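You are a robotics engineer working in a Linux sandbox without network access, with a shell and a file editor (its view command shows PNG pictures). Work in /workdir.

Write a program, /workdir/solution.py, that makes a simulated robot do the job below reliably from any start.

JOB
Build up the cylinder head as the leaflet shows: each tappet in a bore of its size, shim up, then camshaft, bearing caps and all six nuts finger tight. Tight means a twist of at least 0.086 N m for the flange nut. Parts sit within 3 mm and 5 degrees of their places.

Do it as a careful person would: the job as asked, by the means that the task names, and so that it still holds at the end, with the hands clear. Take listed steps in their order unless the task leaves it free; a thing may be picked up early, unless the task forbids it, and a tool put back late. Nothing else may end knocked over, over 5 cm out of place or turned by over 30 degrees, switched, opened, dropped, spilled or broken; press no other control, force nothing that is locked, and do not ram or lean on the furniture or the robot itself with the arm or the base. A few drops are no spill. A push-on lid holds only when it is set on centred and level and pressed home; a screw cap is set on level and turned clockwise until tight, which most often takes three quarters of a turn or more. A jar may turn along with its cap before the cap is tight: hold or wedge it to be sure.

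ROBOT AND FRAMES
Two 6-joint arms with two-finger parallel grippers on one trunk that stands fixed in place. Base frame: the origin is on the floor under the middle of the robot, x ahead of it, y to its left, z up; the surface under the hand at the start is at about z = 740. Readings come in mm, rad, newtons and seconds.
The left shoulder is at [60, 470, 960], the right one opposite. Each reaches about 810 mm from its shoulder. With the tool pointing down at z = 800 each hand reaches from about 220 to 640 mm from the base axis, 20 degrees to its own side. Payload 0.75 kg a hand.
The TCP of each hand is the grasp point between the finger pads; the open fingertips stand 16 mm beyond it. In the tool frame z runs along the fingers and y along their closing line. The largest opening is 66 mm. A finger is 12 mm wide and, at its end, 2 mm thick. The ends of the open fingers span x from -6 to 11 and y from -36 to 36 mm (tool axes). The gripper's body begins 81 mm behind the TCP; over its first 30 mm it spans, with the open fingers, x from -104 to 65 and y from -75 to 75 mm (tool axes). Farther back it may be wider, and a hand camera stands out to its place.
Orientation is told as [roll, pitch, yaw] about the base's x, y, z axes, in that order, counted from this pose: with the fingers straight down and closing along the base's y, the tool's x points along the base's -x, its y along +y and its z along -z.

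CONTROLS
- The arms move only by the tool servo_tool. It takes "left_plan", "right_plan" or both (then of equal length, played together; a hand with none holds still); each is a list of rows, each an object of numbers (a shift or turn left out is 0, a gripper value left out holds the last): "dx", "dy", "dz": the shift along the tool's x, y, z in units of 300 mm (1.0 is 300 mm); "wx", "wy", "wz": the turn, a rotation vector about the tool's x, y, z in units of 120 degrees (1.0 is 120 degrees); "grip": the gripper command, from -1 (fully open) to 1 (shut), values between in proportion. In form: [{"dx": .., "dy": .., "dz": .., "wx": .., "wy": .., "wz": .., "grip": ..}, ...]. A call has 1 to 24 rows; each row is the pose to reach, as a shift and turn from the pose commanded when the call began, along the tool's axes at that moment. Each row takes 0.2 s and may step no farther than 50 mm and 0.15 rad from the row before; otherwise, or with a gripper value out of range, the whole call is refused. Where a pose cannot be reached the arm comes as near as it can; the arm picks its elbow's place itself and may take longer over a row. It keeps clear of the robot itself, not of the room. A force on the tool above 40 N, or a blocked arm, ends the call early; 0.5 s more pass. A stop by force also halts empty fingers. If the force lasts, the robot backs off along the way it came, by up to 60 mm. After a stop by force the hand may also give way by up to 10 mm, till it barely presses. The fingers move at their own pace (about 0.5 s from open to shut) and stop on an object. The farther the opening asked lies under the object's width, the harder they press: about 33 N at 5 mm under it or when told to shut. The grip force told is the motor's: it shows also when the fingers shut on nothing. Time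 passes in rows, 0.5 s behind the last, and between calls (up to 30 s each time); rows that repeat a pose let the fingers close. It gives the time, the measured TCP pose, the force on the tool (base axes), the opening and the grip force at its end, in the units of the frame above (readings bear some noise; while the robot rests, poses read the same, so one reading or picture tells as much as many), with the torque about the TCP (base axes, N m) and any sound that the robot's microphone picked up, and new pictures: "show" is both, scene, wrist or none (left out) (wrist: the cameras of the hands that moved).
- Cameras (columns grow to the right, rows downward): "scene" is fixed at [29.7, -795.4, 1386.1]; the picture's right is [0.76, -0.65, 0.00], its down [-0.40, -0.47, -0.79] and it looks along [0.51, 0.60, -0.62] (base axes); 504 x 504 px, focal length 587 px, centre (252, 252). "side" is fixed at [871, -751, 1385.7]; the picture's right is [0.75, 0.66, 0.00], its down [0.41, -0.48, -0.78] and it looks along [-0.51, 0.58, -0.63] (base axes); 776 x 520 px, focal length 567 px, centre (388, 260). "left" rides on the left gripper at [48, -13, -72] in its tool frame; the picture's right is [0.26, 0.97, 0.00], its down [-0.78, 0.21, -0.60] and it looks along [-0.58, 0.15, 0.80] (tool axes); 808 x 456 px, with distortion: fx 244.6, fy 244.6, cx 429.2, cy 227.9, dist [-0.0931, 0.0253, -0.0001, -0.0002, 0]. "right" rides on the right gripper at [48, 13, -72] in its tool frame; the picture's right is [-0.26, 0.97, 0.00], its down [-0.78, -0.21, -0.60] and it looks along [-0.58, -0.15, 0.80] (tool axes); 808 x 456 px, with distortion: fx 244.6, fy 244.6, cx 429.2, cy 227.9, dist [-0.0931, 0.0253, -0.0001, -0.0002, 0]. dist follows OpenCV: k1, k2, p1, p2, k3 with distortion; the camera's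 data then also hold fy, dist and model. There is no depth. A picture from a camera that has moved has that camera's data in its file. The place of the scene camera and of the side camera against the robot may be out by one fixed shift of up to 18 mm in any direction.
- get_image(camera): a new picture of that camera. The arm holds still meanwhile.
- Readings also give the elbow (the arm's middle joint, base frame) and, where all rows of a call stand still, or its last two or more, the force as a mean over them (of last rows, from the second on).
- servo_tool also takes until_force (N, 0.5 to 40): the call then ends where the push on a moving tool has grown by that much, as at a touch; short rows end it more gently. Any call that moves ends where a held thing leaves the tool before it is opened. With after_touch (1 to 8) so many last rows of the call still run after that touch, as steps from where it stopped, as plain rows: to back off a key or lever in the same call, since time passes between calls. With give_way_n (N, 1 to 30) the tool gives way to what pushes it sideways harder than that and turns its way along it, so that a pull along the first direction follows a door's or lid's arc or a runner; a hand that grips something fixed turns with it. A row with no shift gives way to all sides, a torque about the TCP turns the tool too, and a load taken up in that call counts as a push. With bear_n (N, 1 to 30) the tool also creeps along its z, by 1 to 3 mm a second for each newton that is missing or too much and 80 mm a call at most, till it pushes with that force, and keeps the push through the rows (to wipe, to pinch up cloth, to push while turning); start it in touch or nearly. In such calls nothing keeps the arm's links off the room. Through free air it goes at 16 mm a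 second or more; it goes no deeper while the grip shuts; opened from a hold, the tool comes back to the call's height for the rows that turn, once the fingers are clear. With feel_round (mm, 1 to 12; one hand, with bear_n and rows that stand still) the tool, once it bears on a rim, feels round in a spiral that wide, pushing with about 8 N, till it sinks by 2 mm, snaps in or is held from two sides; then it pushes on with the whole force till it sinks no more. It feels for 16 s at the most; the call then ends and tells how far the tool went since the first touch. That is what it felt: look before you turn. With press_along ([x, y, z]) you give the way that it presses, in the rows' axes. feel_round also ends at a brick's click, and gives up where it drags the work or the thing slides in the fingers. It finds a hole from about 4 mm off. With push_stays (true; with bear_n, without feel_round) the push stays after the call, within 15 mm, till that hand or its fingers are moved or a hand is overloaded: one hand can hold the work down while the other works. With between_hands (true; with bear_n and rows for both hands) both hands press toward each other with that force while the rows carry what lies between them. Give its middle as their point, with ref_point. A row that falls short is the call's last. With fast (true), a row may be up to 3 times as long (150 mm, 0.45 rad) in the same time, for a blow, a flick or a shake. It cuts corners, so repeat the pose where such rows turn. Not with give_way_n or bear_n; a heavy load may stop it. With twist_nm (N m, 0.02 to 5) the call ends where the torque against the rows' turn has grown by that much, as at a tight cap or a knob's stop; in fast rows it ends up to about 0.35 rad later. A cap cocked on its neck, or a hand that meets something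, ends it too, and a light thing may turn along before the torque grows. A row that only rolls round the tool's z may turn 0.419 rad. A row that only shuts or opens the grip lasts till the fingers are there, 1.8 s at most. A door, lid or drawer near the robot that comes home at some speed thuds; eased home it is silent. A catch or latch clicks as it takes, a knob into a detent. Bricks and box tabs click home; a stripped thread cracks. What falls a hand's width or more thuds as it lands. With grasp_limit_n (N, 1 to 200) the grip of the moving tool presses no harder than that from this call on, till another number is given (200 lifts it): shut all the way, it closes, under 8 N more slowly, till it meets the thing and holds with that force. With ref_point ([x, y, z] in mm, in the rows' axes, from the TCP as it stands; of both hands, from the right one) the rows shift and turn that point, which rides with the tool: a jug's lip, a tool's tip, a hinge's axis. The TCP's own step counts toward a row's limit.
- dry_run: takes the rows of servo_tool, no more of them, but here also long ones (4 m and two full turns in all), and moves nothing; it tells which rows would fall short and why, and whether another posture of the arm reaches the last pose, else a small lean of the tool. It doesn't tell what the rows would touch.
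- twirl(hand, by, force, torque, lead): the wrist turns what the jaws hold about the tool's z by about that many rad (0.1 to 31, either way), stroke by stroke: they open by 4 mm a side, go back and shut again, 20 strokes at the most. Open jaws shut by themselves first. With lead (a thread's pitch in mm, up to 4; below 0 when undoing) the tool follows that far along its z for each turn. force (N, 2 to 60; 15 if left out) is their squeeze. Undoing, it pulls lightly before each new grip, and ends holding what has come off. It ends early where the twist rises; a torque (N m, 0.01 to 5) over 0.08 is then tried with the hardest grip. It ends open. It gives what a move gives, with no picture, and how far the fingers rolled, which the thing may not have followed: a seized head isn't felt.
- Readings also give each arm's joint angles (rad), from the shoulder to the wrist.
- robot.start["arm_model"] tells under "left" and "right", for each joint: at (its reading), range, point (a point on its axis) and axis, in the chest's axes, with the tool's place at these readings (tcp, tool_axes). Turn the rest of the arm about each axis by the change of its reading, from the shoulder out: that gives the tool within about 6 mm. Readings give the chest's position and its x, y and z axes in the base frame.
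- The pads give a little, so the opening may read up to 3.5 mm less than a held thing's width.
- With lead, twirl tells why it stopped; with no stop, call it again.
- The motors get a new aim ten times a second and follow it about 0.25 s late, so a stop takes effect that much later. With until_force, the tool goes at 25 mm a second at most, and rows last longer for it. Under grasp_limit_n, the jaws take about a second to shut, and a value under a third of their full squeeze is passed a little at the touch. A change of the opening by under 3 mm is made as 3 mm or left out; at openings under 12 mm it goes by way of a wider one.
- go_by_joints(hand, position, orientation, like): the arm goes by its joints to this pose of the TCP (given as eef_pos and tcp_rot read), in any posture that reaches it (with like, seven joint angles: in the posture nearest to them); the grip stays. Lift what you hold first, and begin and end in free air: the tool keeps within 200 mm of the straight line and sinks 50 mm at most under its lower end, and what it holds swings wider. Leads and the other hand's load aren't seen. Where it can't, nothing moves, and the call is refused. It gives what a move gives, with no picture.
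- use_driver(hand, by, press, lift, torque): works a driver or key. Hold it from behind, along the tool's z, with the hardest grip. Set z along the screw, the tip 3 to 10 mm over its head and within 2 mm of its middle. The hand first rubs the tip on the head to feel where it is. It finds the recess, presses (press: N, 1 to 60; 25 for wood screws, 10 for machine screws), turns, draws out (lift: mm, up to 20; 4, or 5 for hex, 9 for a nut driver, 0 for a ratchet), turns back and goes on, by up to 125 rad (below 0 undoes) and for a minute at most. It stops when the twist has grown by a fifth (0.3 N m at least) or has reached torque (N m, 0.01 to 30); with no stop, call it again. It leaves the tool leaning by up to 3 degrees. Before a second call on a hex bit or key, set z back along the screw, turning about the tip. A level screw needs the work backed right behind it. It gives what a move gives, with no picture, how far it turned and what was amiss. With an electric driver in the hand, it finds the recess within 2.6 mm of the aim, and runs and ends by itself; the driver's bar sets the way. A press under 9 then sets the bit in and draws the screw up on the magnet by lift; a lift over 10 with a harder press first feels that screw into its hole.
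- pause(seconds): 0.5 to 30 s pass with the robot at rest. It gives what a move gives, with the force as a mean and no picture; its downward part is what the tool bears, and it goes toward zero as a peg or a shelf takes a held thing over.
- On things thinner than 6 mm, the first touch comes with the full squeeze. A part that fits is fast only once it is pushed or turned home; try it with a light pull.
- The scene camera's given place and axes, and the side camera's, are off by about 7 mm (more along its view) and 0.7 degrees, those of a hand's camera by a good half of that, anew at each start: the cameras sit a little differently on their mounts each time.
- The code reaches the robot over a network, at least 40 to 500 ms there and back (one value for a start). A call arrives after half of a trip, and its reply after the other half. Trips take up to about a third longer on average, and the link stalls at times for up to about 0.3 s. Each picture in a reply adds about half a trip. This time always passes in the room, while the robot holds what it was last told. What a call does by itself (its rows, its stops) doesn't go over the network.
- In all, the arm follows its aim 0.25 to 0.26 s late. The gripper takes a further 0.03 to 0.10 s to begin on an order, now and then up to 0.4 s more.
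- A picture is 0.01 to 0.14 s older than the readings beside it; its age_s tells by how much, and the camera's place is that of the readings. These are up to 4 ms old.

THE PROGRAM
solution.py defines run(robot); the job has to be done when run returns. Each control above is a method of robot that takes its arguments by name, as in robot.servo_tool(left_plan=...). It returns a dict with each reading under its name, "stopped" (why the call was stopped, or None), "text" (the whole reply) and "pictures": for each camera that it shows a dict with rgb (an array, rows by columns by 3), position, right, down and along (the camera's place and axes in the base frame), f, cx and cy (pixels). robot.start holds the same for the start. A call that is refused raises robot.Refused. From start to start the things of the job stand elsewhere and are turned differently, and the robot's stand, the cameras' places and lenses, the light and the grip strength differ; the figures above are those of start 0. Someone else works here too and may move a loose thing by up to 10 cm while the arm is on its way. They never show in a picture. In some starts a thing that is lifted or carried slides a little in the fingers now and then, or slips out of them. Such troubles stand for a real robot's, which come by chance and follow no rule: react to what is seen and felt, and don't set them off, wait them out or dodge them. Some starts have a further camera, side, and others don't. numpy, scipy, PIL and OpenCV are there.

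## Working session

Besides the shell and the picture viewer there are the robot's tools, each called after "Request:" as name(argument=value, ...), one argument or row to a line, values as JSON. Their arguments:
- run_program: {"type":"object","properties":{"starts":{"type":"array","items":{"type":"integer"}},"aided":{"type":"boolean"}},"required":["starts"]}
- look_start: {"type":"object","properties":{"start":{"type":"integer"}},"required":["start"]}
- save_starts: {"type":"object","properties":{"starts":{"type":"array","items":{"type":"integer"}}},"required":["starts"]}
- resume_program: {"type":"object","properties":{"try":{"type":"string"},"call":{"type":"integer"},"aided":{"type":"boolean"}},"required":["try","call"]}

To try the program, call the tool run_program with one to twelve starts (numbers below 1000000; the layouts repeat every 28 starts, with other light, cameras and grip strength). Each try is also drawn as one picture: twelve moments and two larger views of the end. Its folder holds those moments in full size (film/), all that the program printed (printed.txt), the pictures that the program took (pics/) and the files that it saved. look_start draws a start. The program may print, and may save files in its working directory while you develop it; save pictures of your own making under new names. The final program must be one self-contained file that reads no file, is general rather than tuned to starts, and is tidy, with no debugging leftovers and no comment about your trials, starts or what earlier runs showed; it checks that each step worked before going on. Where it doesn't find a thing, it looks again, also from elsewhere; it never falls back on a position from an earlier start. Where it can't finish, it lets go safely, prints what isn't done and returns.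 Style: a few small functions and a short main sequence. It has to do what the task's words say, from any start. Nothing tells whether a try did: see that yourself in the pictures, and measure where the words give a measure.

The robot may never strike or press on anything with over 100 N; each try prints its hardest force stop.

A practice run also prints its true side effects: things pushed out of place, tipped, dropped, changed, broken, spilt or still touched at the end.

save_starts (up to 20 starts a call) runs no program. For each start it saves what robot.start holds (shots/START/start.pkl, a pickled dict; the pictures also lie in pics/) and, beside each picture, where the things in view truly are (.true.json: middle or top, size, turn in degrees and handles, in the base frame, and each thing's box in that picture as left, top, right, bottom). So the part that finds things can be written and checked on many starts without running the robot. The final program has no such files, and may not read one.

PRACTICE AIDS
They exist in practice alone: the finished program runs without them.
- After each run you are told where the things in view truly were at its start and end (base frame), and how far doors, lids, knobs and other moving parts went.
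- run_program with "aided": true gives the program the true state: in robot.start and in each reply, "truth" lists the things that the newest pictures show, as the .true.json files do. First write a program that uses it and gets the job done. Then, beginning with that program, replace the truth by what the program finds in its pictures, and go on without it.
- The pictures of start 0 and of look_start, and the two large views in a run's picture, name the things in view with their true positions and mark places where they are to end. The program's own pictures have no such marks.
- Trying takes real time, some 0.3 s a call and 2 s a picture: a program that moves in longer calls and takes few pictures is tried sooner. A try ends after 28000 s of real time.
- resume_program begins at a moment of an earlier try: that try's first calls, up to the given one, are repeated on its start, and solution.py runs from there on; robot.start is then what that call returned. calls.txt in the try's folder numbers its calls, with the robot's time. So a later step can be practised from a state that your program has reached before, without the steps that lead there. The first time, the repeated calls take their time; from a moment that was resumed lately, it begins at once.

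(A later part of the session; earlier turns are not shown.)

```bash
cd /workdir && cat src/4_arm.py
```

```text
# ---------------------------------------------------------------- arms

UPPER_ARM, FOREARM, HAND = np.array([59.55, 0.0, 300.0]), 300.0, 199.8
EASY_REACH, FULL_REACH = 585.0, 600.0
JOINT_AXES = (Z, Y, Y, Z, Y, Z)
LOWEST = np.array([-2.9, -1.7, 0.42, -2.9, 0.25, -2.9])
HIGHEST = np.array([2.9, 1.21, 3.0, 2.9, 2.1, 2.9])
SAG = np.array([0.0, -0.024, -0.007, 0.0, -0.002, 0.0])
FRICTION = np.array([0.003, 0.021, 0.010, 0.005, 0.006, 0.005])
STIFFNESS = np.array([80e3, 80e3, 80e3, 12e3, 12e3, 12e3])
OFFSET_SPREAD = np.array([1.5, 0.6, 0.8, 3.0, 1.5, 2.5]) * DEG


def links(shoulder, angles):
    """The frames of the six joints, and last that of the tool."""
    frames = [shift(shoulder)]
    for angle, axis, arm in zip(angles, JOINT_AXES, (0, 0, UPPER_ARM, 0, FOREARM * Z, 0)):
        frames.append(frames[-1] @ shift(arm) @ turn(angle * axis))
    return frames[1:] + [frames[-1] @ shift(HAND * Z)]


def joint_rates(shoulder, angles, point):
    """How the tool turns and how its point shifts with each joint."""
    frames = links(shoulder, angles)
    axes = np.array([frame[:3, :3] @ axis for frame, axis in zip(frames, JOINT_AXES)])
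    return np.c_[axes, np.cross(axes, [point - frame[:3, 3] for frame in frames[:6]])].T


def joint_angles(shoulder, tool):
    """The joint angles for one tool pose or many; the elbow comes out straight where it is out of reach."""
    wrist = tool[..., :3, 3] - HAND * tool[..., :3, 2] - shoulder
    upper, crank = length(UPPER_ARM), np.arctan2(UPPER_ARM[0], UPPER_ARM[2])
    bend = np.arccos(np.clip((length(wrist) ** 2 - upper ** 2 - FOREARM ** 2) / (2 * upper * FOREARM), -1, 1))
    waist = np.arctan2(wrist[..., 1], wrist[..., 0])
    lift = (np.arctan2(length(wrist[..., :2]), wrist[..., 2])
            - np.arctan2(FOREARM * np.sin(bend), upper + FOREARM * np.cos(bend)) - crank)
    forearm = Rotation.from_euler("ZY", np.stack([waist, lift + bend + crank], -1))
    rest = forearm.inv().as_matrix() @ tool[..., :3, :3]
    return np.stack([waist, lift, bend + crank, np.arctan2(rest[..., 1, 2], rest[..., 0, 2]), lean(rest),
                     np.arctan2(rest[..., 2, 1], -rest[..., 2, 0])], -1)


def camera_pose(picture):
    axes = np.transpose([picture["right"], picture["down"], picture["along"]])
    return pose(Rotation.from_matrix(axes).as_matrix(), picture["position"])


class Arm:
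    """One arm. Its poses are true ones: the readings, corrected by the joints' learnt offsets."""

    def __init__(self, robot, side):
        self.robot, self.side = robot, side
        self.way = 1 if side == "left" else -1
        self.shoulder = np.array([60.0, 470.0 * self.way, 960.0])
        self.offsets, self.weight = np.zeros(6), 0.0
        self.load = self.hold = self.grasp = None
        self.parking = shift([330, 430 * self.way, 1030]) @ pointing(0, 20 * DEG)
        self.read(robot.start)
        self.command, self.astray = self.reading, True
        self.mount = inverse(self.reading) @ camera_pose(robot.start["pictures"][side])

    def read(self, reply):
        rotation = Rotation.from_euler("xyz", reply[self.side + "_tcp_rot"]).as_matrix()
        self.reading = pose(rotation, reply[self.side + "_eef_pos"]) @ DOWN
        self.motors = joint_angles(self.shoulder, self.reading)
        self.opening = reply[self.side + "_grip_width"]
        self.reply = reply
        if self.load:
            self.load.frame = self.tool @ inverse(self.grasp)

    @property
    def tool(self):
        return links(self.shoulder, self.motors + self.offsets)[-1]

    @property
    def lag(self):
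        return joint_angles(self.shoulder, self.command) - self.motors

    def motors_for(self, tool):
        return joint_angles(self.shoulder, tool) - self.offsets

    def room(self, tool):
        """How far the joints stay from their limits in this pose; below zero it is out of reach."""
        motors = self.motors_for(tool)
        return np.minimum(motors - LOWEST, HIGHEST - motors).min(-1)

    def drawn_in(self, tool, reach=FULL_REACH):
        """The pose, brought as much nearer to the shoulder as the wrist needs to be within that reach."""
        wrist = tool[:3, 3] - HAND * tool[:3, 2] - self.shoulder
        excess = length(wrist[:2]) - np.sqrt(reach ** 2 - wrist[2] ** 2)
        return shift(-max(excess, 0) * unit(wrist * [1, 1, 0])) @ tool

    def sag(self, motors):
        """By how much each joint's command has to lead it to bear the arm and its load."""
        point = links(self.shoulder, motors)[-1][:3, 3]
        return SAG + self.weight * joint_rates(self.shoulder, motors, point)[5] / STIFFNESS

    def send(self, commands, openings=None):
        """Plays a row for each commanded pose, and more rows where a step is too long."""
        plan, last = [], self.command
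        for command, opening in zip(commands, openings or itertools.repeat(None)):
            step = to_six(inverse(last) @ command)
            count = 1 + int(max(length(step[:3]) / 0.145, length(step[3:]) / 48))
            plan += [(last @ from_six(step * (index + 1) / count), opening) for index in range(count)]
            last = command
        while plan:
            rows = []
            for frame, opening in plan[:24]:
                step = to_six(inverse(self.command) @ frame) / np.repeat([120 * DEG, 300], 3)
                rows.append(dict(zip(("wx", "wy", "wz", "dx", "dy", "dz"), step.tolist())))
                if opening is not None:
                    rows[-1]["grip"] = float(np.clip(1 - opening / 33, -1, 1))
            self.read(self.robot.servo_tool(**{self.side + "_plan": rows}))
            self.command, plan = frame, plan[24:]
            trace("send", self.side, len(rows), "at", self.tool[:3, 3].round(1), "e", (self.lag * 1000).round(), "w", self.opening, "F", self.reply[self.side + "_wrist_force"], self.reply["stopped"] or "", level=2) #D
            if self.reply["stopped"]:
                self.command, self.astray = self.reading, True
                raise Trouble(self.reply["stopped"])

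    def follow(self, path, openings=None):
        """Runs through motor angles; each command leads its joint by what gravity and friction take."""
        if np.any(path < LOWEST - 0.4) or np.any(path > HIGHEST + 0.4):
            raise Trouble("the way is out of reach")
        path = np.clip(path, LOWEST - 0.08, HIGHEST + [0.08, 0, 0.08, 0.08, 0.08, 0.08])
        commands, way = [], 0
        for motors, step in zip(path, np.diff([self.motors, *path], axis=0)):
            way = np.clip(step / 0.001, -1, 1) if step.any() else way
            commands.append(links(self.shoulder, motors + self.sag(motors) + way * FRICTION)[-1])
        self.send(commands, openings)

    def arc(self, start, end):
        """The motor angles on the way from one pose to another when all joints turn evenly."""
        start, end = self.motors_for(start), self.motors_for(end)
        count = 1 + int(max(np.abs(end - start) / [0.07, 0.07, 0.1, 0.12, 0.12, 0.13]))
        return np.linspace(start, end, count + 1)[1:]

    def line(self, start, end, pace):
        """The motor angles on the straight way from one pose to another, so many mm apart."""
        step = to_six(inverse(start) @ end)
        count = 1 + int(max(length(step[3:]), 200 * length(step[:3])) / pace)
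        parts = np.linspace(0, 1, count + 1)[1:]
        return self.motors_for(np.array([self.drawn_in(start @ from_six(step * part)) for part in parts]))

    def swing(self, tool):
        self.follow(self.arc(self.tool, tool))

    def slide(self, tool, pace=6.0):
        self.follow(self.line(self.tool, tool, pace))

    def jump(self, tool):
        """Goes to a pose by the robot's own means, after which the commanded pose is known."""
        target = links(self.shoulder, self.motors_for(tool))[-1]
        angles = Rotation.from_matrix((target @ DOWN)[:3, :3]).as_euler("xyz")
        like = np.insert(self.motors_for(tool) * np.where([1, 0, 0, 1, 0, 1], -self.way, 1), 2, 0)
        self.read(self.robot.go_by_joints(hand=self.side, position=target[:3, 3].tolist(),
                                          orientation=angles.tolist(), like=like.tolist()))
        self.astray = bool(self.reply["stopped"])
        self.command = self.reading if self.astray else target

    def grip(self, opening, rows=1):
        self.send([self.command] * rows, [opening] * rows)

    def let_go(self, opening):
        """Stops pressing and bearing, then opens the fingers."""
        self.load, self.weight = None, 0.0
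        self.follow(np.array([self.motors] * 4), [None, None, opening, opening])

    def slack(self):
        """The lags between which the joints stick."""
        sag = self.sag(self.motors)
        return np.array([np.minimum(sag - FRICTION, self.lag), np.maximum(sag + FRICTION, self.lag)])

    def nudge(self, miss, point, slack):
        """Shifts a point of the tool by a little, taking up the slack, which is put right by what happens."""
        rates = joint_rates(self.shoulder, self.motors + self.offsets, carried(self.tool, point))
        response, step, before = np.linalg.inv(rates)[:, 3:], np.zeros(3), self.motors
        for _ in range(20):
            lag = self.lag + response @ step
            step += 0.5 * (miss - rates[3:] @ (lag - np.clip(lag, *slack)))
        self.send([shift(step * min(1, (4 + length(miss)) / length(step))) @ self.command] * 2)
        slack[0] = np.where(self.motors < before - 0.001, self.lag, np.minimum(slack[0], self.lag))
        slack[1] = np.where(self.motors > before + 0.001, self.lag, np.maximum(slack[1], self.lag))

    def centre(self, goal, point, within):
        """Brings a point of the tool over the goal."""
        slack = self.slack()
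        for _ in range(5):
            miss = goal - carried(self.tool, point)
            trace("centre", miss, level=1) #D
            if length(miss[:2]) < within or miss[2] > 1.5:
                break
            self.nudge(np.clip(miss, [-9, -9, -2], [9, 9, 0]), point, slack)

    def lower(self, goal, point, guided=0.0):
        """Lowers a point of the tool to the goal, or till it rests on something.

        Over the last stretch the part is guided: there it doesn't steer, and on the guide's rim it feels round.
        """
        slack, push, aside, feels = self.slack(), 0.0, 0, 0
        height = carried(self.tool, point)[2] - goal[2]
        while height > 0.5:
            step, steering = min(height, 2 if height > guided - 4 else 5), height > guided - 2
            if guided and steering and push > 4 and feels < 20:
                feels += 1
                step, aside = 0.4, 0.45 * np.sqrt(feels) * turn(2.4 * feels * Z)[:3, 0]
            elif push > 9:
                break
            miss = np.clip(goal + aside - carried(self.tool, point), -2, 2) * steering
            self.nudge(np.r_[miss[:2], -step], point, slack)
            before, height = height, carried(self.tool, point)[2] - goal[2]
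            push = max(push + step - (before - height), 0) if before - height < 1.2 else push / 2
            trace("lower", carried(self.tool, point) - goal, "push", float(push), feels, level=1) #D

    def bearing(self, point):
        return np.arctan2(*(point - self.shoulder)[1::-1])

    def vantage(self, target, distance, tilt=25 * DEG, swerve=0.0, spin=0.0):
        """A pose that shows the target from that far, or from as near as the arm reaches."""
        for lower in np.arange(0, 1, 0.05):
            tool = pointing(self.bearing(target) + swerve, tilt - lower) @ turn(spin * Z)
            tool = shift(target - carried(tool, self.mount[:3, 3] + distance * unit(Z - 0.3 * X))) @ tool
            tool = self.drawn_in(tool, EASY_REACH)
            if self.room(tool) > 0.05:
                return tool
        raise Trouble("no place to look from")

    def view(self):
        picture = self.robot.get_image(camera=self.side)["pictures"][self.side]
        return View(picture, self.tool @ self.mount, [(finger_shape(self.opening), self.tool)])

    def find_mount(self):
        """Learns how the camera sits on the hand from the outlines of the fingers."""
        sights = []
        for opening in (30, 66):
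            self.grip(opening, 2)
            view = self.view()
            view.camera, view.blinds = self.mount, []
            sights.append((view, finger_shape(self.opening)))
        match = best(fit(sights, shift(offset), [0.01, 0.01, 0.01, 4, 4, 4], (16, 8, 4, 2, 2))
                     for offset in 4 * np.r_[np.eye(3), -np.eye(3)])
        trace("mount", self.side, to_six(match.frame), match[:2]) #D
        self.mount = inverse(match.frame) @ self.mount


class Gauge:
    """Finds the head's place and the offsets of both arms' joints from all sights of the head."""

    def __init__(self, arms, head):
        self.arms, self.head, self.sights = arms, head, []

    def add(self, arm, seen):
        self.sights.append((arm, arm.motors, inverse(arm.tool) @ seen))
        for _ in range(3 if len(self.sights) < 12 else 1):
            self.refine()

    def refine(self):
        stiffness = 1 / np.r_[OFFSET_SPREAD, OFFSET_SPREAD, 1, 300, 300, 3] ** 2
        matrix = np.diag(stiffness)
        pull = -stiffness * np.r_[self.arms[0].offsets, self.arms[1].offsets, 0, 0, 0, self.head[2, 3] - DECK]
        for arm, motors, seen in self.sights:
            tool = links(arm.shoulder, motors + arm.offsets)[-1]
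            point, error = tool[:3, 3], self.head @ inverse(tool @ seen)
            miss = np.r_[to_six(error)[:3], carried(error, point) - point]
            rates, first = np.zeros((6, 16)), 6 * self.arms.index(arm)
            rates[:, first:first + 6] = joint_rates(arm.shoulder, motors + arm.offsets, point)
            rates[:, 12] = -np.r_[Z, np.cross(Z, point - self.head[:3, 3])]
            rates[3:, 13:] = -np.eye(3)
            weights = 1 / (np.repeat([0.15 * DEG, 0.5], 3) * max(1, length(seen[:3, 3]) / 150)) ** 2
            if len(self.sights) > 8:
                weights /= 1 + miss ** 2 @ weights / 30
            matrix += rates.T * weights @ rates
            pull += rates.T * weights @ miss
        step = np.linalg.solve(matrix, pull)
        for arm, change in zip(self.arms, (step[:6], step[6:12])):
            arm.offsets = arm.offsets + change
        self.head = upright(self.head[:3, 3] + step[13:], heading(self.head) + step[12])
```

```bash
cd /workdir && cat src/5_parts.py src/6_plan.py
```

```text
# ---------------------------------------------------------------- parts

PAD = np.array([3.0, 0.0, 13.0])

Hold = namedtuple("Hold", "tool width cost")
Rest = namedtuple("Rest", "frame yaws step")
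Seat = namedtuple("Seat", "kind frame")


class Kind(namedtuple("Kind", "name shape spins holds rolls rests entry aim leeway")):
    """A sort of part.

    spins: the turns that leave it as it is; holds: the ways to take it; rolls: more holds, to turn it over;
    rests: the ways it can lie, the usual one first. The rest are heights over its seat: where it enters
    its guide, where it is to be let go, and by how much it may fall short of that.
    """


class Part:
    def __init__(self, kind, frame):
        self.kind, self.frame, self.seated = kind, frame, False

    @property
    def middle(self):
        return carried(self.frame, self.kind.shape.middle)

    @property
    def fallen(self):
        return self.kind is not CAMSHAFT and bool(lean(self.frame) > 35 * DEG)


def spins(count):
    return np.array([turn(2 * np.pi * index / count * Z) for index in range(count)])


def pinches(width, lowest, azimuth=0.0, middle=0.0, cost=0.0):
    """Holds from above at all tilts, with the fingertips that far over the part's foot."""
    holds = []
    for tilt in np.arange(-40, 71, 5):
        tool = shift(middle) @ pointing(azimuth, tilt * DEG) @ shift(-PAD)
        tool = raised(tool, lowest - carried(tool, [[7.8, 0, FINGERTIP], [-1.5, 0, FINGERTIP]])[:, 2].min())
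        holds.append(Hold(tool, width, cost + abs(tilt) / 200 + max(abs(tilt) - 20, 0) / 50))
    return holds


def rolls(width, point, closing, cost=0.0):
    """Holds on a point of a part from all round a closing line, which is the y of that pose."""
    return [Hold(shift(point) @ closing @ pointing(0, tilt * DEG) @ shift(-PAD), width, cost)
            for tilt in range(0, 360, 10)]


def lobe_holds():
    """Holds on the lobe at the camshaft's balance point; best along its nose or square to it."""
    holds = []
    for roll, azimuth, tilt in itertools.product(range(-180, 180, 10), (0, np.pi), range(-30, 36, 5)):
        askew = (roll + 30) * DEG
        ahead, behind = np.maximum(np.array([17.3, -17.3]) * np.cos(askew) + 6.2, 15.9)
        depth = np.clip(17.3 * np.sin(askew) - 1, 3.5, 7)
        lobe = shift(BORE_SIDE * X) @ turn(roll * DEG * X) @ shift([0, (ahead - behind) / 2, -depth])
        holds.append(Hold(lobe @ pointing(azimuth, tilt * DEG) @ shift(-PAD), ahead + behind,
                          abs(tilt) / 75 + abs(np.sin(2 * askew)) / 2.5))
    return holds


def rest(height, axis, angle, yaws, step):
    """The part turned about a level axis and lifted till it just lies on a top."""
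    return Rest(shift(height * Z) @ turn(angle * DEG * axis), np.radians(yaws), step)


def tappet(name, radius):
    holds = pinches(2 * radius, 16) + pinches(2 * radius, 20, cost=0.6)
    rests = [rest(0, X, 0, [0], 3), rest(radius, Y, 90, range(0, 360, 15), 3), rest(27, X, 180, [0], 3)]
    return Kind(name, tappet_shape(radius), spins(72), holds, rolls(2 * radius, 13.5 * Z, np.eye(4)), rests,
                BORE_DEPTH, 8, 4)


LARGE, SMALL = tappet("large tappet", 16.5), tappet("small tappet", 14)
CAMSHAFT = Kind("camshaft", camshaft_shape(), spins(1), lobe_holds(), [],
                [rest(height, X, 0, range(0, 360, 6), 6) for height in (38, 21)], 14, 1.5, 3)
CAP = Kind("bearing cap", cap_shape(), spins(2),
           sum((pinches(15.8, 10, np.pi / 2, -back * Y, back / 100) for back in (0, 12, 24)), []), [],
           [rest(0, X, 0, range(0, 180, 12), 3.5)], 32.4, 2, 26)
NUT = Kind("flange nut", nut_shape(), spins(6), pinches(13.3, 3.2), [], [rest(0, X, 0, [0, 20, 40], 2)], 12.4, 7, 2.5)
KINDS = LARGE, SMALL, CAMSHAFT, CAP, NUT

SEATS = ([Seat(LARGE, shift([saddle + BORE_SIDE, 0, -BORE_DEPTH])) for saddle in SADDLES]
         + [Seat(SMALL, shift([saddle - BORE_SIDE, 0, -BORE_DEPTH])) for saddle in SADDLES]
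         + [Seat(CAMSHAFT, shift(SADDLE_TOP * Z))]
         + [Seat(CAP, shift([saddle, 0, SADDLE_TOP])) for saddle in SADDLES]
         + [Seat(NUT, shift([saddle, way * STUD_SIDE, SADDLE_TOP + 20])) for way in (-1, 1) for saddle in SADDLES])

# ---------------------------------------------------------------- planning

Stop = namedtuple("Stop", "frame cost final")


class Scene:
    """What is known of the bench, and which ways of moving a part it leaves free."""

    def __init__(self, arms, head):
        self.arms, self.head, self.cradle = arms, head, None
        self.parts, self.first_places = [], []

    def things(self, without=None):
        leaflet = self.head @ shift([0, -200, BENCH - DECK]) @ turn(32 * DEG * X)
        fixtures = [(HEAD, self.head), (BEAM, np.eye(4)), (LEAFLET, leaflet)]
        fixtures += [(CRADLE, self.cradle)] * (self.cradle is not None)
        return fixtures + [(part.kind.shape, part.frame) for part in self.parts if part is not without]

    def missing(self, kind):
        return sum(seat.kind is kind for seat in SEATS) - sum(part.kind is kind for part in self.parts)

    def clearance(self, tools, points, without, enough):
        """For each pose, how near these points of the tool come to anything; the hand's body gets a margin."""
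        spots = carried(tools, points).reshape(-1, 3)
        margins = np.tile(np.clip(-points[:, 2] / 8 - 4, 0, 12), len(tools))
        gaps = np.minimum(spots[:, 2] - BENCH + 1 - margins, enough)
        for shape, frame in self.things(without):
            corners, near = carried(frame, shape.skin()), np.arange(len(spots))
            for axis in (2, 1, 0):
                low, high, values = corners[:, axis].min(), corners[:, axis].max(), spots[near, axis]
                near = near[(values > low - enough - 12) & (values < high + enough + 12)]
            if len(near):
                distances = shape.distance(carried(inverse(frame), spots[near]))
                gaps[near] = np.minimum(gaps[near], distances - margins[near])
        return gaps.reshape(len(tools), -1).min(1)

    def widest(self, tool, width, part):
        """How far the fingers may open round a part."""
        return next((opening for opening in np.minimum(width + np.array([16, 12, 8]), 66)
                     if self.clearance(tool[None], gripper_points(width, opening), part, 3)[0] > 1.5), width + 5)

    def effort(self, arm, tools, width, part):
        """What it costs the arm to hold something that wide in each pose; a further move would cost 1."""
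        room = np.minimum(arm.room(tools), arm.room(raised(tools, 40)))
        steep = np.maximum(np.pi - lean(tools) - 50 * DEG, 0)
        ease, fits = np.zeros(len(tools)), (room > 0) & (steep < 25 * DEG)
        if fits.any():
            gap = self.clearance(tools[fits], gripper_points(width, width + 5), part, 2.8)
            ease[fits] = np.minimum(room[fits] / 0.15, (gap - 0.3) / 2.5)
        return np.where(ease > 0, 3 * (1 - ease) ** 2 + np.maximum(0.6 - room, 0) / 3 + steep, np.inf)

    def efforts(self, arm, part, holds, frames):
        """The effort of each hold on the part, were it in each of these poses and spun the best way."""
        poses = (np.array(frames)[:, None] @ part.kind.spins).reshape(-1, 4, 4)
        return np.transpose([self.effort(arm, poses @ hold.tool, hold.width, part).reshape(len(frames), -1).min(1)
                             for hold in holds])

    def goals(self, seat, cramped):
        """The poses in which a part may be let go at its seat."""
        frame = raised(self.head @ seat.frame, seat.kind.aim)
        if seat.kind is CAMSHAFT:
            return [Stop(frame @ turn(roll * DEG * X), abs(roll) / 60, True) for roll in (0, 120, -120)]
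        if seat.kind is NUT:
            return [Stop(frame @ spin, 0, True) for spin in spins(36)[:6]]
        stops, mouth = [Stop(frame, 0, True)], shift(frame[:3, 3] + (BORE_DEPTH + 2 - seat.kind.aim) * Z)
        if cramped and seat.kind is not CAP:
            stops += [Stop(mouth @ turn(way * DEG * Z) @ turn(-tilt * DEG * Y) @ shift(-4 * Z), 1 + tilt / 10, True)
                      for tilt in (7, 14, 21) for way in (-45, 0, 45)]
        return stops

    def relays(self, part):
        """Poses in which a part can be put down, to be taken again in another way."""
        kind = part.kind
        firsts = [frame for other, frame in self.first_places if other is kind]
        if kind is CAMSHAFT:
            return firsts
        spots = [frame[:3, 3] for frame in firsts]
        if kind is not CAP:
            spots += [carried(self.head, [along, side, 0]) for along in (-126, -46, 46, 126) for side in (-33, 33)]
        if kind in (CAP, NUT) and self.cradle is not None:
            spots += [carried(self.cradle, along * X) for along in (-46, -23, 0)]
        others = [other.middle for other in self.parts if other is not part and not other.seated]
        spots = [spot for spot in spots if all(length(spot - other) > 40 for other in others)]
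        frames = [upright(spot, yaw * DEG) for spot in spots for yaw in range(0, 360 // len(kind.spins), 10)]
        for spot, lying, yaw in itertools.product(spots[:part.fallen], kind.rests[1:], range(0, 360, 20)):
            frame = upright(spot, yaw * DEG) @ lying.frame
            frames.append(shift((spot - carried(frame, kind.shape.middle)) * [1, 1, 0]) @ frame)
        return frames

    def plan(self, part, seat, thorough=False):
        """The arm and hold to take a part with, and the stops for it, each with the cost of the way from there."""
        holds = part.kind.holds + part.kind.rolls * part.fallen
        stops = self.goals(seat, thorough) + [Stop(frame, np.inf, False) for frame in self.relays(part) if thorough]
        frames, costs, final = map(np.array, zip(*stops))
        efforts = np.array([self.efforts(arm, part, holds, [part.frame, *frames]) for arm in self.arms])
        for _ in range(5):
            totals = efforts + (efforts[:, 1:] + costs[:, None]).min(1, keepdims=True) + [hold.cost + 1 for hold in holds]
            costs = np.where(final, costs, totals[:, 1:].min((0, 2)))
        side, hold = np.unravel_index(totals[:, 0].argmin(), totals[:, 0].shape)
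        if totals[side, 0, hold] > 2.2 and not thorough:
            return self.plan(part, seat, True)
        if totals[side, 0, hold] == np.inf and not any(arm.load for arm in self.arms):
            raise Trouble(f"no way to bring the {part.kind.name} to its place")
        trace("PLAN", part.kind.name, part.frame[:3, 3], self.arms[side].side, float(totals[side, 0, hold]), "tilt", tilt_of(holds[hold])) #D
        return self.arms[side], holds[hold], [Stop(*stop) for stop in zip(frames, costs, final)]

    def choose_stop(self, arm, part, hold, stops):
        """Of these stops and their spins, the best for an arm that holds the part so."""
        stops = [stop._replace(frame=stop.frame @ spin) for stop in stops for spin in part.kind.spins]
        frames, costs, _ = map(np.array, zip(*stops))
        costs = costs + self.effort(arm, frames @ hold.tool, hold.width, part)
        if costs.min() == np.inf:
            raise Trouble(f"no room for the hand with the {part.kind.name}")
        return stops[costs.argmin()]

    def plan_strokes(self, nut):
        """The arm, the hold and the azimuth at which a clockwise sixth of a turn begins."""
        choices = []
        for arm, hold in itertools.product(self.arms, NUT.holds):
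            efforts = [self.effort(arm, shift(nut.frame[:3, 3] - drop * Z) @ spins(72) @ hold.tool, 18, nut)
                       for drop in (0, NUT.aim)]
            costs = hold.cost + np.max([np.roll(efforts, back, 1) for back in range(13)], axis=(0, 1))
            choices.append((costs.min(), arm, hold, costs.argmin() * 5 * DEG))
        cost, *choice = min(choices, key=lambda choice: choice[0])
        trace("strokes cost", float(cost)) #D
        if cost == np.inf:
            raise Trouble("no room to turn the nut")
        return choice
```

```bash
cd /workdir && cat src/7_job.py; cat dev/y1.py; cat dev/go.sh dev/build.py
```

```text
# ---------------------------------------------------------------- the job

BENCH_MIDDLE = np.array([500.0, -40.0, DECK])
CAMSHAFT_WEIGHT, THREAD_PITCH = 4.5, 1.25


def find_head(view, centre, span, yaws):
    frames = [upright(centre, yaw) for yaw in yaws]
    match = sweep(view, HEAD, frames, span, 6, [0.1, 0.1, 0.1, 40, 40, 40], 4)[0]
    trace("find_head", match[:2], match.frame[:3, 3]) #D
    return match.frame if match.share > 0.5 and match.count > 120 else None


def find_camshaft(view, frames):
    """Sweeps for the camshaft; as its lobes repeat, every other way of lining them up is tried too."""
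    shape = CAMSHAFT.shape
    rough = sweep(view, shape, frames, 150, 6, STANDING, 3)[0]
    ways = itertools.product((0, np.pi), (-92, -52, -40, 0, 40, 52, 92), range(0, 360, 40)) if rough.count > 55 else ()
    guesses = [rough.frame @ upright(along * X, flip) @ turn(roll * DEG * X) for flip, along, roll in ways]
    return best([rough] + [fit([(view, shape)], guess, [0.3, 0.03, 0.05, 8, 8, 3]) for guess in guesses])


def calibrate(arms):
    """Finds the head, and learns from it how the arms' readings err."""
    gauge = None
    for arm in arms:
        arm.jump(arm.parking)
        arm.find_mount()
    for arm in arms:
        for along in (0, 120, -120):
            arm.swing(arm.vantage(BENCH_MIDDLE + along * Y, 330))
            seen = find_head(arm.view(), BENCH_MIDDLE + along * Y, 200, np.arange(66, 115, 6) * DEG)
            if seen is not None:
                break
        else:
            raise Trouble("the cylinder head was not found")
        gauge = gauge or Gauge(arms, upright([*seen[:2, 3], DECK], heading(seen)))
        gauge.add(arm, seen)
        for along, distance, *angles in ((0, 230, 45, 0, 0), (60, 200, 35, 35, 0), (-60, 200, 35, -35, 0),
                                         (60, 210, 5, 0, 50), (-60, 210, 5, 0, -50)):
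            arm.swing(arm.vantage(carried(gauge.head, [along, 0, 30]), distance, *np.radians(angles)))
            seen = find_head(arm.view(), gauge.head[:3, 3], 24, [heading(gauge.head)])
            if seen is not None:
                trace("before", deviation(gauge.head, seen)) #D
                gauge.add(arm, seen)
        trace("offsets", np.degrees(arm.offsets), gauge.head[:3, 3], np.degrees(heading(gauge.head))) #D
        arm.swing(arm.parking)
    return gauge.head


class Job:
    def __init__(self, arms, head):
        self.arms, self.scene = arms, Scene(arms, head)
        beside = [330, 60, -60], [330, 20, -60], [20, 165, -60], [-330, 0, -60], [-330, 60, -60]
        self.last_seen = {kind.name: carried(head, offset) for kind, offset in zip(KINDS, beside)}
        self.lost, self.cradle_score, self.drift, self.current = set(), 20, np.eye(4), None

    # ------------------------------------------------------------ moving

    def park(self, arm):
        if length(arm.tool[:3, 3] - arm.parking[:3, 3]) > 60:
            self.cross(arm, arm.parking)

    def travel(self, arm, tool):
        self.park(self.arms[arm is self.arms[0]])
        self.drift = np.eye(4)
        self.cross(arm, tool)

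    def cross(self, arm, tool):
        """Rises as far as the things on the way need, swings across and comes down to the pose."""
        points = gripper_points(arm.opening, arm.opening)
        if arm.load:
            points = np.r_[points, carried(inverse(arm.grasp), arm.load.kind.shape.skin())]
        for height in range(780, 1060, 20):
            start, end = (arm.drawn_in(raised(frame, max(height - frame[2, 3], 0))) for frame in (arm.tool, tool))
            way = [start] + [links(arm.shoulder, motors + arm.offsets)[-1] for motors in arm.arc(start, end)]
            if self.scene.clearance(np.array(way), points, arm.load, 20).min() > 18:
                break
        trace("cross", arm.side, height, tool[:3, 3], level=1) #D
        if height > arm.tool[2, 3]:
            arm.slide(start, 12)
        arm.swing(end)
        if height > tool[2, 3]:
            arm.slide(tool, 10)

    def recover(self):
        """Gets the arms going again after a stop, and notes a part that has left the fingers."""
        for arm in self.arms:
            if arm.load and arm.opening < arm.hold.width - 6:
                self.forget(arm.load)
                arm.load, arm.weight = None, 0.0
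            if arm.astray:
                arm.send([raised(arm.command, rise) for rise in range(8, 57, 8)])
                arm.jump(arm.drawn_in(raised(arm.tool, 20), EASY_REACH))

    # ------------------------------------------------------------ looking

    def look(self, arm):
        view = arm.view()
        view.blinds += self.scene.things()
        return view

    def forget(self, part):
        trace("LOST", part.kind.name, part.frame[:3, 3], versus(part)) #D
        self.scene.parts.remove(part)
        self.last_seen[part.kind.name] = part.middle
        self.lost.add(part.kind.name)

    def note(self, view, kind, match):
        """Takes a match for a part of this sort, if it is sure and not in line with one that is known."""
        part, eye = Part(kind, match.frame), view.camera[:3, 3]
        sure = match.share > 0.58 and match.count > 140 if kind is CAMSHAFT else match.share > 0.75 and match.count > 34
        known = any(length(np.cross(other.middle - eye, unit(part.middle - eye))) < 10 for other in self.scene.parts)
        if sure and not known and self.scene.missing(kind):
            self.scene.parts.append(part)
            if kind.name not in self.lost:
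                self.scene.first_places.append((kind, part.frame))
            trace("found", kind.name, match[:2], to_six(match.frame) * [57, 57, 57, 1, 1, 1], versus(part)) #D

    def survey(self, view, centre):
        """Adds what stands round this point and is not known yet; a part that was lost may lie in any way."""
        yaws = heading(self.scene.head) + np.arange(-24, 25, 4) * DEG
        match = sweep(view, CRADLE, [upright([*centre, PLATE], yaw) for yaw in yaws], 150, 4, STANDING, 3)[0]
        if match.share > 0.6 and match.score > self.cradle_score:
            trace("cradle", match[:2], match.frame[:3, 3], np.degrees(heading(match.frame))) #D
            self.scene.cradle, self.cradle_score = match.frame, match.score
        for kind in KINDS:
            lost = kind.name in self.lost
            levels = [BENCH + 1] + [self.scene.head[2, 3]] * lost
            for lying, level in itertools.product(kind.rests if lost or kind is CAMSHAFT else kind.rests[:1], levels):
                frames = [upright([*centre, level], yaw) @ lying.frame for yaw in lying.yaws]
                if kind is CAMSHAFT and self.scene.missing(kind):
                    self.note(view, kind, find_camshaft(view, frames))
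                elif self.scene.missing(kind):
                    for match in sweep(view, kind.shape, frames, 150, lying.step, STANDING, 12):
                        if -18 < match.frame[2, 3] - frames[0][2, 3] < 14:
                            self.note(view, kind, match)

    def search(self, kind):
        """Looks over the bench, from where the parts of this sort are likeliest, until all are known."""
        offsets = itertools.product(range(-330, 331, 110), range(-900, 901, 180))
        for offset in sorted(offsets, key=lambda offset: np.hypot(offset[0], offset[1])):
            centre = self.last_seen[kind.name][:2] + offset
            if not self.scene.missing(kind):
                return
            if 200 < centre[0] < self.scene.head[0, 3] + 230 and abs(centre[1]) < 620:
                arm = self.arms[int(centre[1] < 0)]
                if arm.opening < 60:
                    arm.grip(66)
                self.travel(arm, arm.vantage(np.r_[centre, BENCH + 15], 255, 10 * DEG))
                view = self.look(arm)
                keep("survey", view, arm, self, centre=centre) #D
                self.survey(view, centre)

    def locate(self, arm, part):
        """Finds a loose part again, close to where it was last seen."""
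        view, before = self.look(arm), part.frame
        match = refind(view, part.kind.shape, [before], SEATED if part.kind is CAMSHAFT else STANDING)
        trace("locate", match[:2], deviation(part.frame, match.frame)) #D
        keep("locate", view, arm, self, part=part, match=match) #D
        if match.share < (0.3 if part.kind is CAMSHAFT else 0.45) or match.count < 15:
            self.forget(part)
            raise Trouble(f"the {part.kind.name} is not where it was")
        part.frame = match.frame
        if apart(before, part.frame)[0] > 10 * DEG:
            raise Trouble(f"the {part.kind.name} has turned")

    def find_drift(self, view):
        """Notes the small motion from where the head is known to be to where this picture has it."""
        head = self.scene.head
        pivot = shift(carried(inverse(head), view.camera[:3, 3] + 100 * view.camera[:3, 2]))
        match = fit([(view, HEAD)], self.drift @ head, [0.01, 0.01, 0.01, 2, 2, 2], pivot=pivot)
        trace("head", match[:2], deviation(self.scene.head, match.frame)) #D
        if match.count > 40 and match.share > 0.4:
            self.drift = match.frame @ inverse(head)

    def check_load(self, arm, by_head=False):
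        """Finds how the part lies in the fingers, and where the head is; a part that has slid needs a new plan."""
        part, view = arm.load, self.look(arm)
        match = find_in_hand(view, part.kind.shape, part.frame, arm.grasp @ shift(PAD))
        trace("in hand", match[:2], deviation(arm.hold.tool @ shift(PAD), inverse(match.frame) @ arm.tool @ shift(PAD)), "w", arm.opening) #D
        keep("hand", view, arm, self, part=part, match=match) #D
        if match.share > 0.3:
            part.frame, arm.grasp = match.frame, inverse(match.frame) @ arm.tool
        if np.any(apart(arm.hold.tool @ shift(PAD), arm.grasp @ shift(PAD)) > [7 * DEG, 4]):
            arm.hold = arm.hold._replace(tool=arm.grasp)
            raise Trouble(f"the {part.kind.name} has slid in the fingers")
        if by_head:
            self.find_drift(view)

    def inspect(self, arm, part, home):
        """Finds a part that was let go; gives how far over its home it sits, or infinity if it is not in line."""
        view = self.look(arm)
        self.find_drift(view)
        match = refind(view, part.kind.shape, [part.frame, self.drift @ home], SEATED)
        part.frame = inverse(self.drift) @ match.frame
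        error = to_six(inverse(home) @ part.frame)
        trace("inspect", match[:2], error * [57, 57, 57, 1, 1, 1], versus(part)) #D
        keep("inspect", view, arm, self, part=part, match=match) #D
        if match.share < 0.3:
            self.forget(part)
            raise Trouble(f"the {part.kind.name} is gone")
        tilt = length(error[1:3] if part.kind is CAMSHAFT else error[:2])
        return part.frame[2, 3] - home[2, 3] if length(error[3:5]) < 2.5 and tilt < 5 * DEG else np.inf

    # ------------------------------------------------------------ handling

    def take(self, arm, part, hold):
        part.frame = self.scene.choose_stop(arm, part, hold, [Stop(part.frame, 0, False)]).frame
        arm.grip(min(hold.width + 30, 66))
        self.travel(arm, raised(part.frame @ hold.tool, 45))
        self.locate(arm, part)
        arm.grip(self.scene.widest(part.frame @ hold.tool, hold.width, part))
        arm.slide(raised(part.frame @ hold.tool, 10))
        self.locate(arm, part)
        goal = carried(part.frame @ hold.tool, PAD)
        arm.centre(goal, PAD, 1.0)
        arm.lower(goal, PAD)
        self.locate(arm, part)
        error = to_six(shift(-PAD) @ inverse(arm.tool) @ part.frame @ hold.tool @ shift(PAD))
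        trace("grasp error", error * [57, 57, 57, 1, 1, 1], versus(part)) #D
        if length(error[3:]) > 4:
            raise Trouble(f"the fingers missed the {part.kind.name}")
        arm.grip(0, 3)
        trace("shut", arm.opening, hold.width) #D
        if not -3.5 < arm.opening - hold.width < 2.5:
            arm.let_go(hold.width + 8)
            raise Trouble(f"the fingers did not close on the {part.kind.name}")
        arm.grasp = hold.tool @ shift(PAD) @ inverse(from_six(error * [0, 1, 0, 1, 0, 1])) @ shift(-PAD)
        arm.load, arm.hold, arm.weight = part, hold, CAMSHAFT_WEIGHT * (part.kind is CAMSHAFT)
        arm.slide(raised(arm.tool, 35))
        self.check_load(arm)

    def put(self, arm, stop):
        """Sets the held part down at a stop and lets go; at its seat it first has to go in."""
        part, by_head = arm.load, stop.frame[2, 3] > DECK - 25
        guided, leeway = (part.kind.entry - part.kind.aim, part.kind.leeway) if stop.final else (0, 5)
        self.travel(arm, raised(stop.frame @ arm.grasp, guided + 25))
        self.check_load(arm, by_head)
        arm.slide(raised(self.drift @ stop.frame @ arm.grasp, guided + 8), 4)
        for within in (1.2, 0.4)[:1 + stop.final]:
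            self.check_load(arm, by_head)
            spot, foot = (self.drift @ stop.frame)[:3, 3], inverse(arm.grasp)[:3, 3]
            arm.centre(spot + (guided + 3) * Z, foot, within)
        arm.lower(spot - (0 if stop.final else 2) * Z, foot, guided)
        self.check_load(arm, by_head)
        trace("lowered", deviation(self.drift @ stop.frame, part.frame)) #D
        if part.frame[2, 3] - (self.drift @ stop.frame)[2, 3] > leeway:
            raise Trouble(f"the {part.kind.name} would not go down")
        arm.let_go(self.scene.widest(arm.tool, arm.opening + 1, part))
        arm.slide(raised(arm.tool, 35))

    def transfer(self, seat):
        """Makes the next move that brings a part nearer to its seat, and gives that part."""
        arm = next((arm for arm in self.arms if arm.load), None)
        if arm:
            part, stops = arm.load, self.scene.plan(arm.load, seat, True)[2]
        else:
            part = self.next_part(seat)
            arm, hold, stops = self.scene.plan(part, seat)
            self.take(arm, part, hold)
        stop = self.scene.choose_stop(arm, part, arm.hold, stops)
        trace("STOP", "seat" if stop.final else "relay", stop.frame[:3, 3], "lean", np.degrees(lean(stop.frame)), "hand", 180 - np.degrees(lean(stop.frame @ arm.hold.tool))) #D
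        self.put(arm, stop)
        if stop.final:
            home = self.scene.head @ seat.frame
            home = pose((home if part.kind in (LARGE, SMALL) else stop.frame)[:3, :3], home[:3, 3])
            part.seated = self.inspect(arm, part, home) < (NUT.entry - 2 if part.kind is NUT else 1.8)
        else:
            part.frame = pose(stop.frame[:3, :3], part.frame[:3, 3])
        return part

    def next_part(self, seat):
        self.search(seat.kind)
        where = (self.scene.head @ seat.frame)[:3, 3]
        loose = [part for part in self.scene.parts if part.kind is seat.kind and not part.seated]
        if not loose:
            raise Trouble(f"no {seat.kind.name} was found")
        return min(loose, key=lambda part: length(part.middle - where) + 1000 * (part is not self.current))

    def fill(self, seat):
        """Brings a part to its seat, however often it has to begin again."""
        for _ in range(20):
            try:
                self.recover()
                self.current = self.transfer(seat)
                if self.current.seated:
                    return self.current
            except Trouble as trouble:
                trace("TROUBLE", trouble) #D
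                self.troubled(trouble) #D
                continue
        raise Trouble(f"a {seat.kind.name} is not in its place")

    def tighten(self, nut, seat):
        """Runs a nut down in strokes of a sixth of a turn, until it stays and forces the fingers apart."""
        arm, hold, first = self.scene.plan_strokes(nut)
        home = self.scene.head @ seat.frame
        height = np.clip(nut.frame[2, 3] - home[2, 3], 0, NUT.entry)
        angle = (first - heading(nut.frame)) % (60 * DEG)
        trace("TIGHTEN", arm.side, tilt_of(hold), np.degrees(first), np.degrees(angle), float(height)) #D

        def tool(turned):
            return upright((self.drift @ home)[:3, 3] + height * Z, first - turned) @ hold.tool

        def path(start, end):
            count = 1 + int(abs(end - start) / 0.135)
            return list(arm.motors_for(np.array([tool(turned) for turned in np.linspace(start, end, count + 1)[1:]])))

        self.drift = np.eye(4)
        arm.grip(24)
        self.travel(arm, raised(tool(angle), 28))
        self.find_drift(self.look(arm))
        arm.slide(tool(angle), 4)
        arm.grip(0)
        arm.follow(np.array(path(angle, 60 * DEG)))
        for stroke in range(60):
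            back = path(60 * DEG, 0)
            rows = [arm.motors_for(tool(60 * DEG))] * 2 + back + back[-1:] * 2
            openings = [None, 24] + [None] * (len(back) + 1) + [0]
            if height > 1.2:
                ahead = path(0, 60 * DEG)
                arm.follow(np.array(rows + ahead), openings + [None] * len(ahead))
                height -= THREAD_PITCH / 6
                continue
            arm.follow(np.array(rows), openings)
            widths = [arm.opening]
            for part in range(3):
                arm.follow(np.array(path(part * 20 * DEG, (part + 1) * 20 * DEG)))
                widths.append(arm.opening)
                if widths[-1] > min(widths) + 0.7:
                    break
            trace("fine", stroke, widths) #D
            if widths[-1] > min(widths) + 0.7:
                break
            height = max(height - THREAD_PITCH / 6, 0)
        arm.let_go(24)
        arm.slide(raised(arm.tool, 30))
        nut.frame = upright((self.drift @ home)[:3, 3], heading(arm.tool))
        return self.inspect(arm, nut, upright(home[:3, 3], heading(arm.tool)))
def run(robot):
    robot=Spy(robot);arms=Arm(robot,'left'),Arm(robot,'right')
    job=Job(arms,calibrate(arms))
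    try:
        for kind in KINDS: job.search(kind)
        save(job,'found')
        for i,seat in enumerate(SEATS[:LAST]):
            part=job.fill(seat);save(job,'seat%d'%i)
            if seat.kind is NUT: trace('height',job.tighten(part,seat));save(job,'tight%d'%i)
    except (Trouble,SystemExit) as t: trace('END',t)
LAST=11
_STATE.update(most=8,last=800)
cd /workdir; cat dev/lab.py dev/$1 > tmp/exp.py; python3 dev/build.py dev tmp/exp.py; python3 -m py_compile solution.py && echo built
import sys,glob,re
# build.py final | dev [experiment.py]
mode=sys.argv[1]
src=''.join(open(f).read() for f in sorted(glob.glob('/workdir/src/[0-9]*.py')))
if mode=='final':
    src=''.join(l for l in src.splitlines(True) if not l.rstrip().endswith('#D'))
    src=re.sub(r'\n{4,}','\n\n\n',src).rstrip()+'\n'
    open('/workdir/solution.py','w').write(src)
else:
    src+='\n'+open('/workdir/dev/dbg.py').read()
    open('/workdir/dev/core.py','w').write(src)
    if len(sys.argv)>2: open('/workdir/solution.py','w').write(src+'\n'+open(sys.argv[2]).read())
```

```bash
cd /workdir && cat dev/lab.py dev/dbg.py dev/sheet.py dev/br.sh dev/tr.sh dev/ed.py; ls runs; ls runs/023* runs/023*/* | head -80; nproc
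```

```text
import pickle as _pickle, time as _time, os as _os
np.set_printoptions(precision=2, suppress=True, linewidth=250)
_LOG = open("trace.txt", "w") if _os.path.exists("solution.py") and "runs" in _os.getcwd() else None
_STATE = dict(calls=0, t0=_time.time(), time=0, pics=0)
def _plain(x):
    if isinstance(x, (float, np.floating)): return round(float(x), 2)
    if isinstance(x, np.integer): return int(x)
    if isinstance(x, np.ndarray): return "[" + " ".join("%g" % round(float(v), 1) for v in x.ravel()) + "]"
    if isinstance(x, (tuple, list)): return type(x)(_plain(v) for v in x) if type(x) in (tuple, list) else x
    return x
def trace(*a, level=0):
    if _LOG:
        print(f"[{_STATE['calls']} {_STATE['time']:.0f}s c{_time.process_time():.0f}]" + "  " * level, *[_plain(x) for x in a], file=_LOG, flush=True)
class Spy:
    def __init__(s, robot): s.robot, s.start, s.Refused, s.truth = robot, robot.start, robot.Refused, robot.start.get("truth")
    def __getattr__(s, name):
        if _STATE["calls"] > _STATE.get("last", 1e9) + 100: raise SystemExit("too many calls")
        def call(**kw):
            r = getattr(s.robot, name)(**kw); _STATE["calls"] += 1; _STATE["time"] = r.get("time", _STATE["time"])
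            if r.get("truth"): s.truth = _STATE["truth"] = r["truth"]
            if r.get("pictures"): _STATE["pics"] = _STATE["calls"]
            if any("reach" in k for k in r): trace("!! reach", [k for k in r if "reach" in k])
            if r.get("stopped"): trace("!! stopped", r["stopped"])
            if "sound" in r.get("text", "") or "heard" in r.get("text", ""): trace("!! sound", [l for l in r["text"].split("\n") if "sound" in l or "heard" in l])
            return r
        return call
def deviation(a, b): return (to_six(inverse(a) @ b) * [57.3, 57.3, 57.3, 1, 1, 1]).round(1)
def tilt_of(h): return round(np.degrees(np.arctan2(-h.tool[2,0],-h.tool[2,2])))
def versus(part):
    c = carried(part.frame, (part.kind.shape.low + part.kind.shape.high) / 2)
    t = [t for t in _STATE.get("truth") or [] if t["name"] == part.kind.name]
    if not t: return ""
    t = min(t, key=lambda t: length(t["centre"] - c))
    return "TRUE %s yaw %s tilt %s off %s" % (t["centre"], t["yaw"], t["tilt"], (c - t["centre"]).round(1))
def keep(tag, view, arm, job, part=None, match=None, **more):
    d = dict(tag=tag, call=_STATE["calls"], jpg=cv2.imencode(".png", view.rgb)[1], camera=view.camera, focal=view.focal, centre=view.centre, lens=view.lens,
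             tool=arm.tool, opening=arm.opening, side=arm.side, head=job.scene.head, cradle=job.scene.cradle, parts=[(KINDS.index(p.kind) if 0 else p.kind.name, p.frame) for p in job.scene.parts],
             kind=part and part.kind.name, guess=part and part.frame, frame=match and match.frame, truth=_STATE.get("truth"), more=more)
    with open("views.pkl", "ab") as f: _pickle.dump(d, f)
def kept(folder):
    out = []
    with open(folder + "/views.pkl", "rb") as f:
        while True:
            try: d = _pickle.load(f)
            except EOFError: return out
            v = View(dict(rgb=cv2.imdecode(d["jpg"], 1), f=d["focal"][0], fy=d["focal"][1], cx=d["centre"][0] + .5, cy=d["centre"][1] + .5, dist=d["lens"]), d["camera"])
            if "tool" in d: v.blinds = [(finger_shape(d["opening"]), d["tool"])]
            if "parts" in d: v.blinds += [(HEAD, d["head"])] + [(KIND[n].shape, F) for n, F in d["parts"]]
            v.info = d; out.append(v)
def drawn(view, items, k=1, box=None):
    im = cv2.resize(view.rgb[..., ::-1], None, fx=k, fy=k, interpolation=cv2.INTER_CUBIC)
    for shape, frame in items:
        for p in view.edges(shape, frame)[1]:
            cv2.circle(im, tuple((((p + .5) * k - .5) * 16).round().astype(int).tolist()), 12 if k < 2 else 20, (255, 0, 255), -1, cv2.LINE_AA, 4)
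    if box is not None:
        c = np.clip(view.pixels(np.array(box[0], float)), box[1], view.size - box[1]); x0, y0 = ((c - box[1]) * k).astype(int); n = int(2 * box[1] * k)
        im = im[y0:y0 + n, x0:x0 + n].copy()
    return im
KIND = {k.name: k for k in KINDS}
def save(job, name):
    d = dict(arms=[{k: getattr(a, k) for k in ("offsets", "command", "mount", "astray")} for a in job.arms], head=job.scene.head, cradle=job.scene.cradle, job={k: getattr(job, k) for k in ("last_seen", "lost", "cradle_score")}, firsts=[(k.name, f) for k, f in job.scene.first_places],
             parts=[{**vars(p), "kind": p.kind.name} for p in job.scene.parts], calls=_STATE["calls"])
    _pickle.dump(d, open("%s.pkl" % name, "wb")); trace("SAVED", name, _STATE["calls"])
def load(robot, path):
    d = _pickle.load(open(path, "rb"))
    robot.start.setdefault("pictures", {})
    for s in ("left", "right"): robot.start["pictures"].setdefault(s, dict(right=X, down=Y, along=Z, position=Z))
    arms = Arm(robot, "left"), Arm(robot, "right"); _STATE["calls"] = d["calls"]
    for a, v in zip(arms, d["arms"]): vars(a).update(v)
    job = Job(arms, d["head"]); job.scene.cradle = d["cradle"]; vars(job).update(d["job"]); job.scene.first_places = [(KIND[k], f) for k, f in d["firsts"]]
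    for v in d["parts"]:
        p = Part(KIND[v["kind"]], v["frame"]); vars(p).update({**v, "kind": p.kind}); job.scene.parts.append(p)
    return job
def _troubled(job, trouble):
    _STATE["troubles"] = _STATE.get("troubles", 0) + 1
    r = job.arms[0].robot.get_image(camera="scene")
    if _STATE["troubles"] > _STATE.get("most", 12) or _STATE["calls"] > _STATE.get("last", 2000): raise SystemExit("too many troubles")
Job.troubled = _troubled
def things(truth, name):
    return sorted({tuple(t["centre"]): t for t in truth if name in t["name"]}.values(), key=lambda t: t["centre"])
import sys,glob; sys.path.insert(0,'/workdir/dev')
from core import *
def sheet(run,calls,out,k=3,half=70,draw=True):
    ims=[]
    for v in kept('/workdir/runs/'+run):
        d=v.info
        if d['call'] in calls and d['kind']:
            K=KIND[d['kind']];F=d['frame']
            im=drawn(v,[(K.shape,F)] if draw else [],k,(carried(F,(K.shape.low+K.shape.high)/2),half));cv2.putText(im,'%s %d'%(d['tag'],d['call']),(5,15),0,.5,(0,255,255));ims.append(im)
    while len(ims)%3: ims.append(ims[0]*0)
    cv2.imwrite(out,np.vstack([np.hstack(ims[i:i+3]) for i in range(0,len(ims),3)]))
if __name__=='__main__': sheet(sys.argv[1],eval(sys.argv[2]),'/workdir/tmp/z.png',*map(eval,sys.argv[3:]))
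# brief trace: sh br.sh RUN from to [extra-exclude]
sh /workdir/dev/tr.sh $1 "^[0-9]* *(send|before|find_head|cross|centre|lower |cradle|locate|in hand|head |shut|mount|offsets|SAVED|grasp|found${4:+|$4})" 400 | awk -v a=${2:-0} -v b=${3:-99999} '$1>=a && $1<=b' | sed 's/TRUE \[\([^]]*\)\] yaw [^ ]* tilt \([^ ]*\) off.*/T[\1] \2/; s/\.0\([],]\)/\1/g; s/stopped in row.*hand): //; s/; the commanded.*//' | cut -c1-120
cut -c1-${3:-170} /workdir/runs/$1*/trace.txt | sed 's/^\[\([0-9]*\) [^]]*\]/\1/' | grep -Ev "${2:-send|settle}"
def sub(f,a,b):
    import glob
    f=glob.glob('/workdir/src/%s_*.py'%f)[0] if isinstance(f,int) else f
    s=open(f).read(); assert s.count(a)==1,(f,s.count(a),a); open(f,'w').write(s.replace(a,b))
def cut(f,start,end,b):
    import glob
    f=glob.glob('/workdir/src/%s_*.py'%f)[0] if isinstance(f,int) else f
    s=open(f).read(); assert s.count(start)==1,(f,s.count(start),start); i=s.index(start); j=s.index(end,i+1) if end else len(s); open(f,'w').write(s[:i]+b+s[j:])
003_start4
004_start0
005_start0
006_start0
007_start0
007_start1
007_start2
008_start13
008_start17
008_start19
008_start2
008_start4
008_start7
009_start17
009_start19
009_start7
010_start0
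011_start0
012_start0
012_start24
012_start27
013_start24
014_start24
015_start24
016_start24
017_start24
018_start24
019_start24
020_start24
021_start24
022_start0
022_start16
022_start24
022_start7
023_start0
023_start16
023_start24
023_start7
runs/023_start0/calls.txt
runs/023_start0/film.png
runs/023_start0/found.pkl
runs/023_start0/printed.txt
runs/023_start0/seat0.pkl
runs/023_start0/seat1.pkl
runs/023_start0/solution.py
runs/023_start0/trace.txt
runs/023_start0/views.pkl
runs/023_start16/calls.txt
runs/023_start16/film.png
runs/023_start16/found.pkl
runs/023_start16/printed.txt
runs/023_start16/seat0.pkl
runs/023_start16/seat1.pkl
runs/023_start16/seat10.pkl
runs/023_start16/seat2.pkl
runs/023_start16/seat3.pkl
runs/023_start16/seat4.pkl
runs/023_start16/seat5.pkl
runs/023_start16/seat6.pkl
runs/023_start16/seat7.pkl
runs/023_start16/seat8.pkl
runs/023_start16/seat9.pkl
runs/023_start16/solution.py
runs/023_start16/tight10.pkl
runs/023_start16/trace.txt
runs/023_start16/views.pkl
runs/023_start24/calls.txt
runs/023_start24/film.png
runs/023_start24/found.pkl
runs/023_start24/printed.txt
runs/023_start24/seat0.pkl
runs/023_start24/seat1.pkl
runs/023_start24/seat10.pkl
runs/023_start24/seat2.pkl
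runs/023_start24/seat3.pkl
runs/023_start24/seat4.pkl
runs/023_start24/seat5.pkl
runs/023_start24/seat6.pkl
runs/023_start24/seat7.pkl
runs/023_start24/seat8.pkl
runs/023_start24/seat9.pkl
runs/023_start24/solution.py
runs/023_start24/tight10.pkl
runs/023_start24/trace.txt
runs/023_start24/views.pkl
runs/023_start7/calls.txt
runs/023_start7/film.png
runs/023_start7/found.pkl
runs/023_start7/printed.txt
runs/023_start7/seat0.pkl
runs/023_start7/seat1.pkl
runs/023_start7/seat2.pkl
runs/023_start7/seat3.pkl
runs/023_start7/seat4.pkl
runs/023_start7/seat5.pkl
runs/023_start7/seat6.pkl
runs/023_start7/seat7.pkl
runs/023_start7/solution.py
runs/023_start7/trace.txt
runs/023_start7/views.pkl

runs/023_start0:
calls.txt
film
film.png
found.pkl
pics
printed.txt
seat0.pkl
seat1.pkl
solution.py
trace.txt
views.pkl

runs/023_start0/film:
00_0s.png
01_43s.png
02_113s.png
2
```

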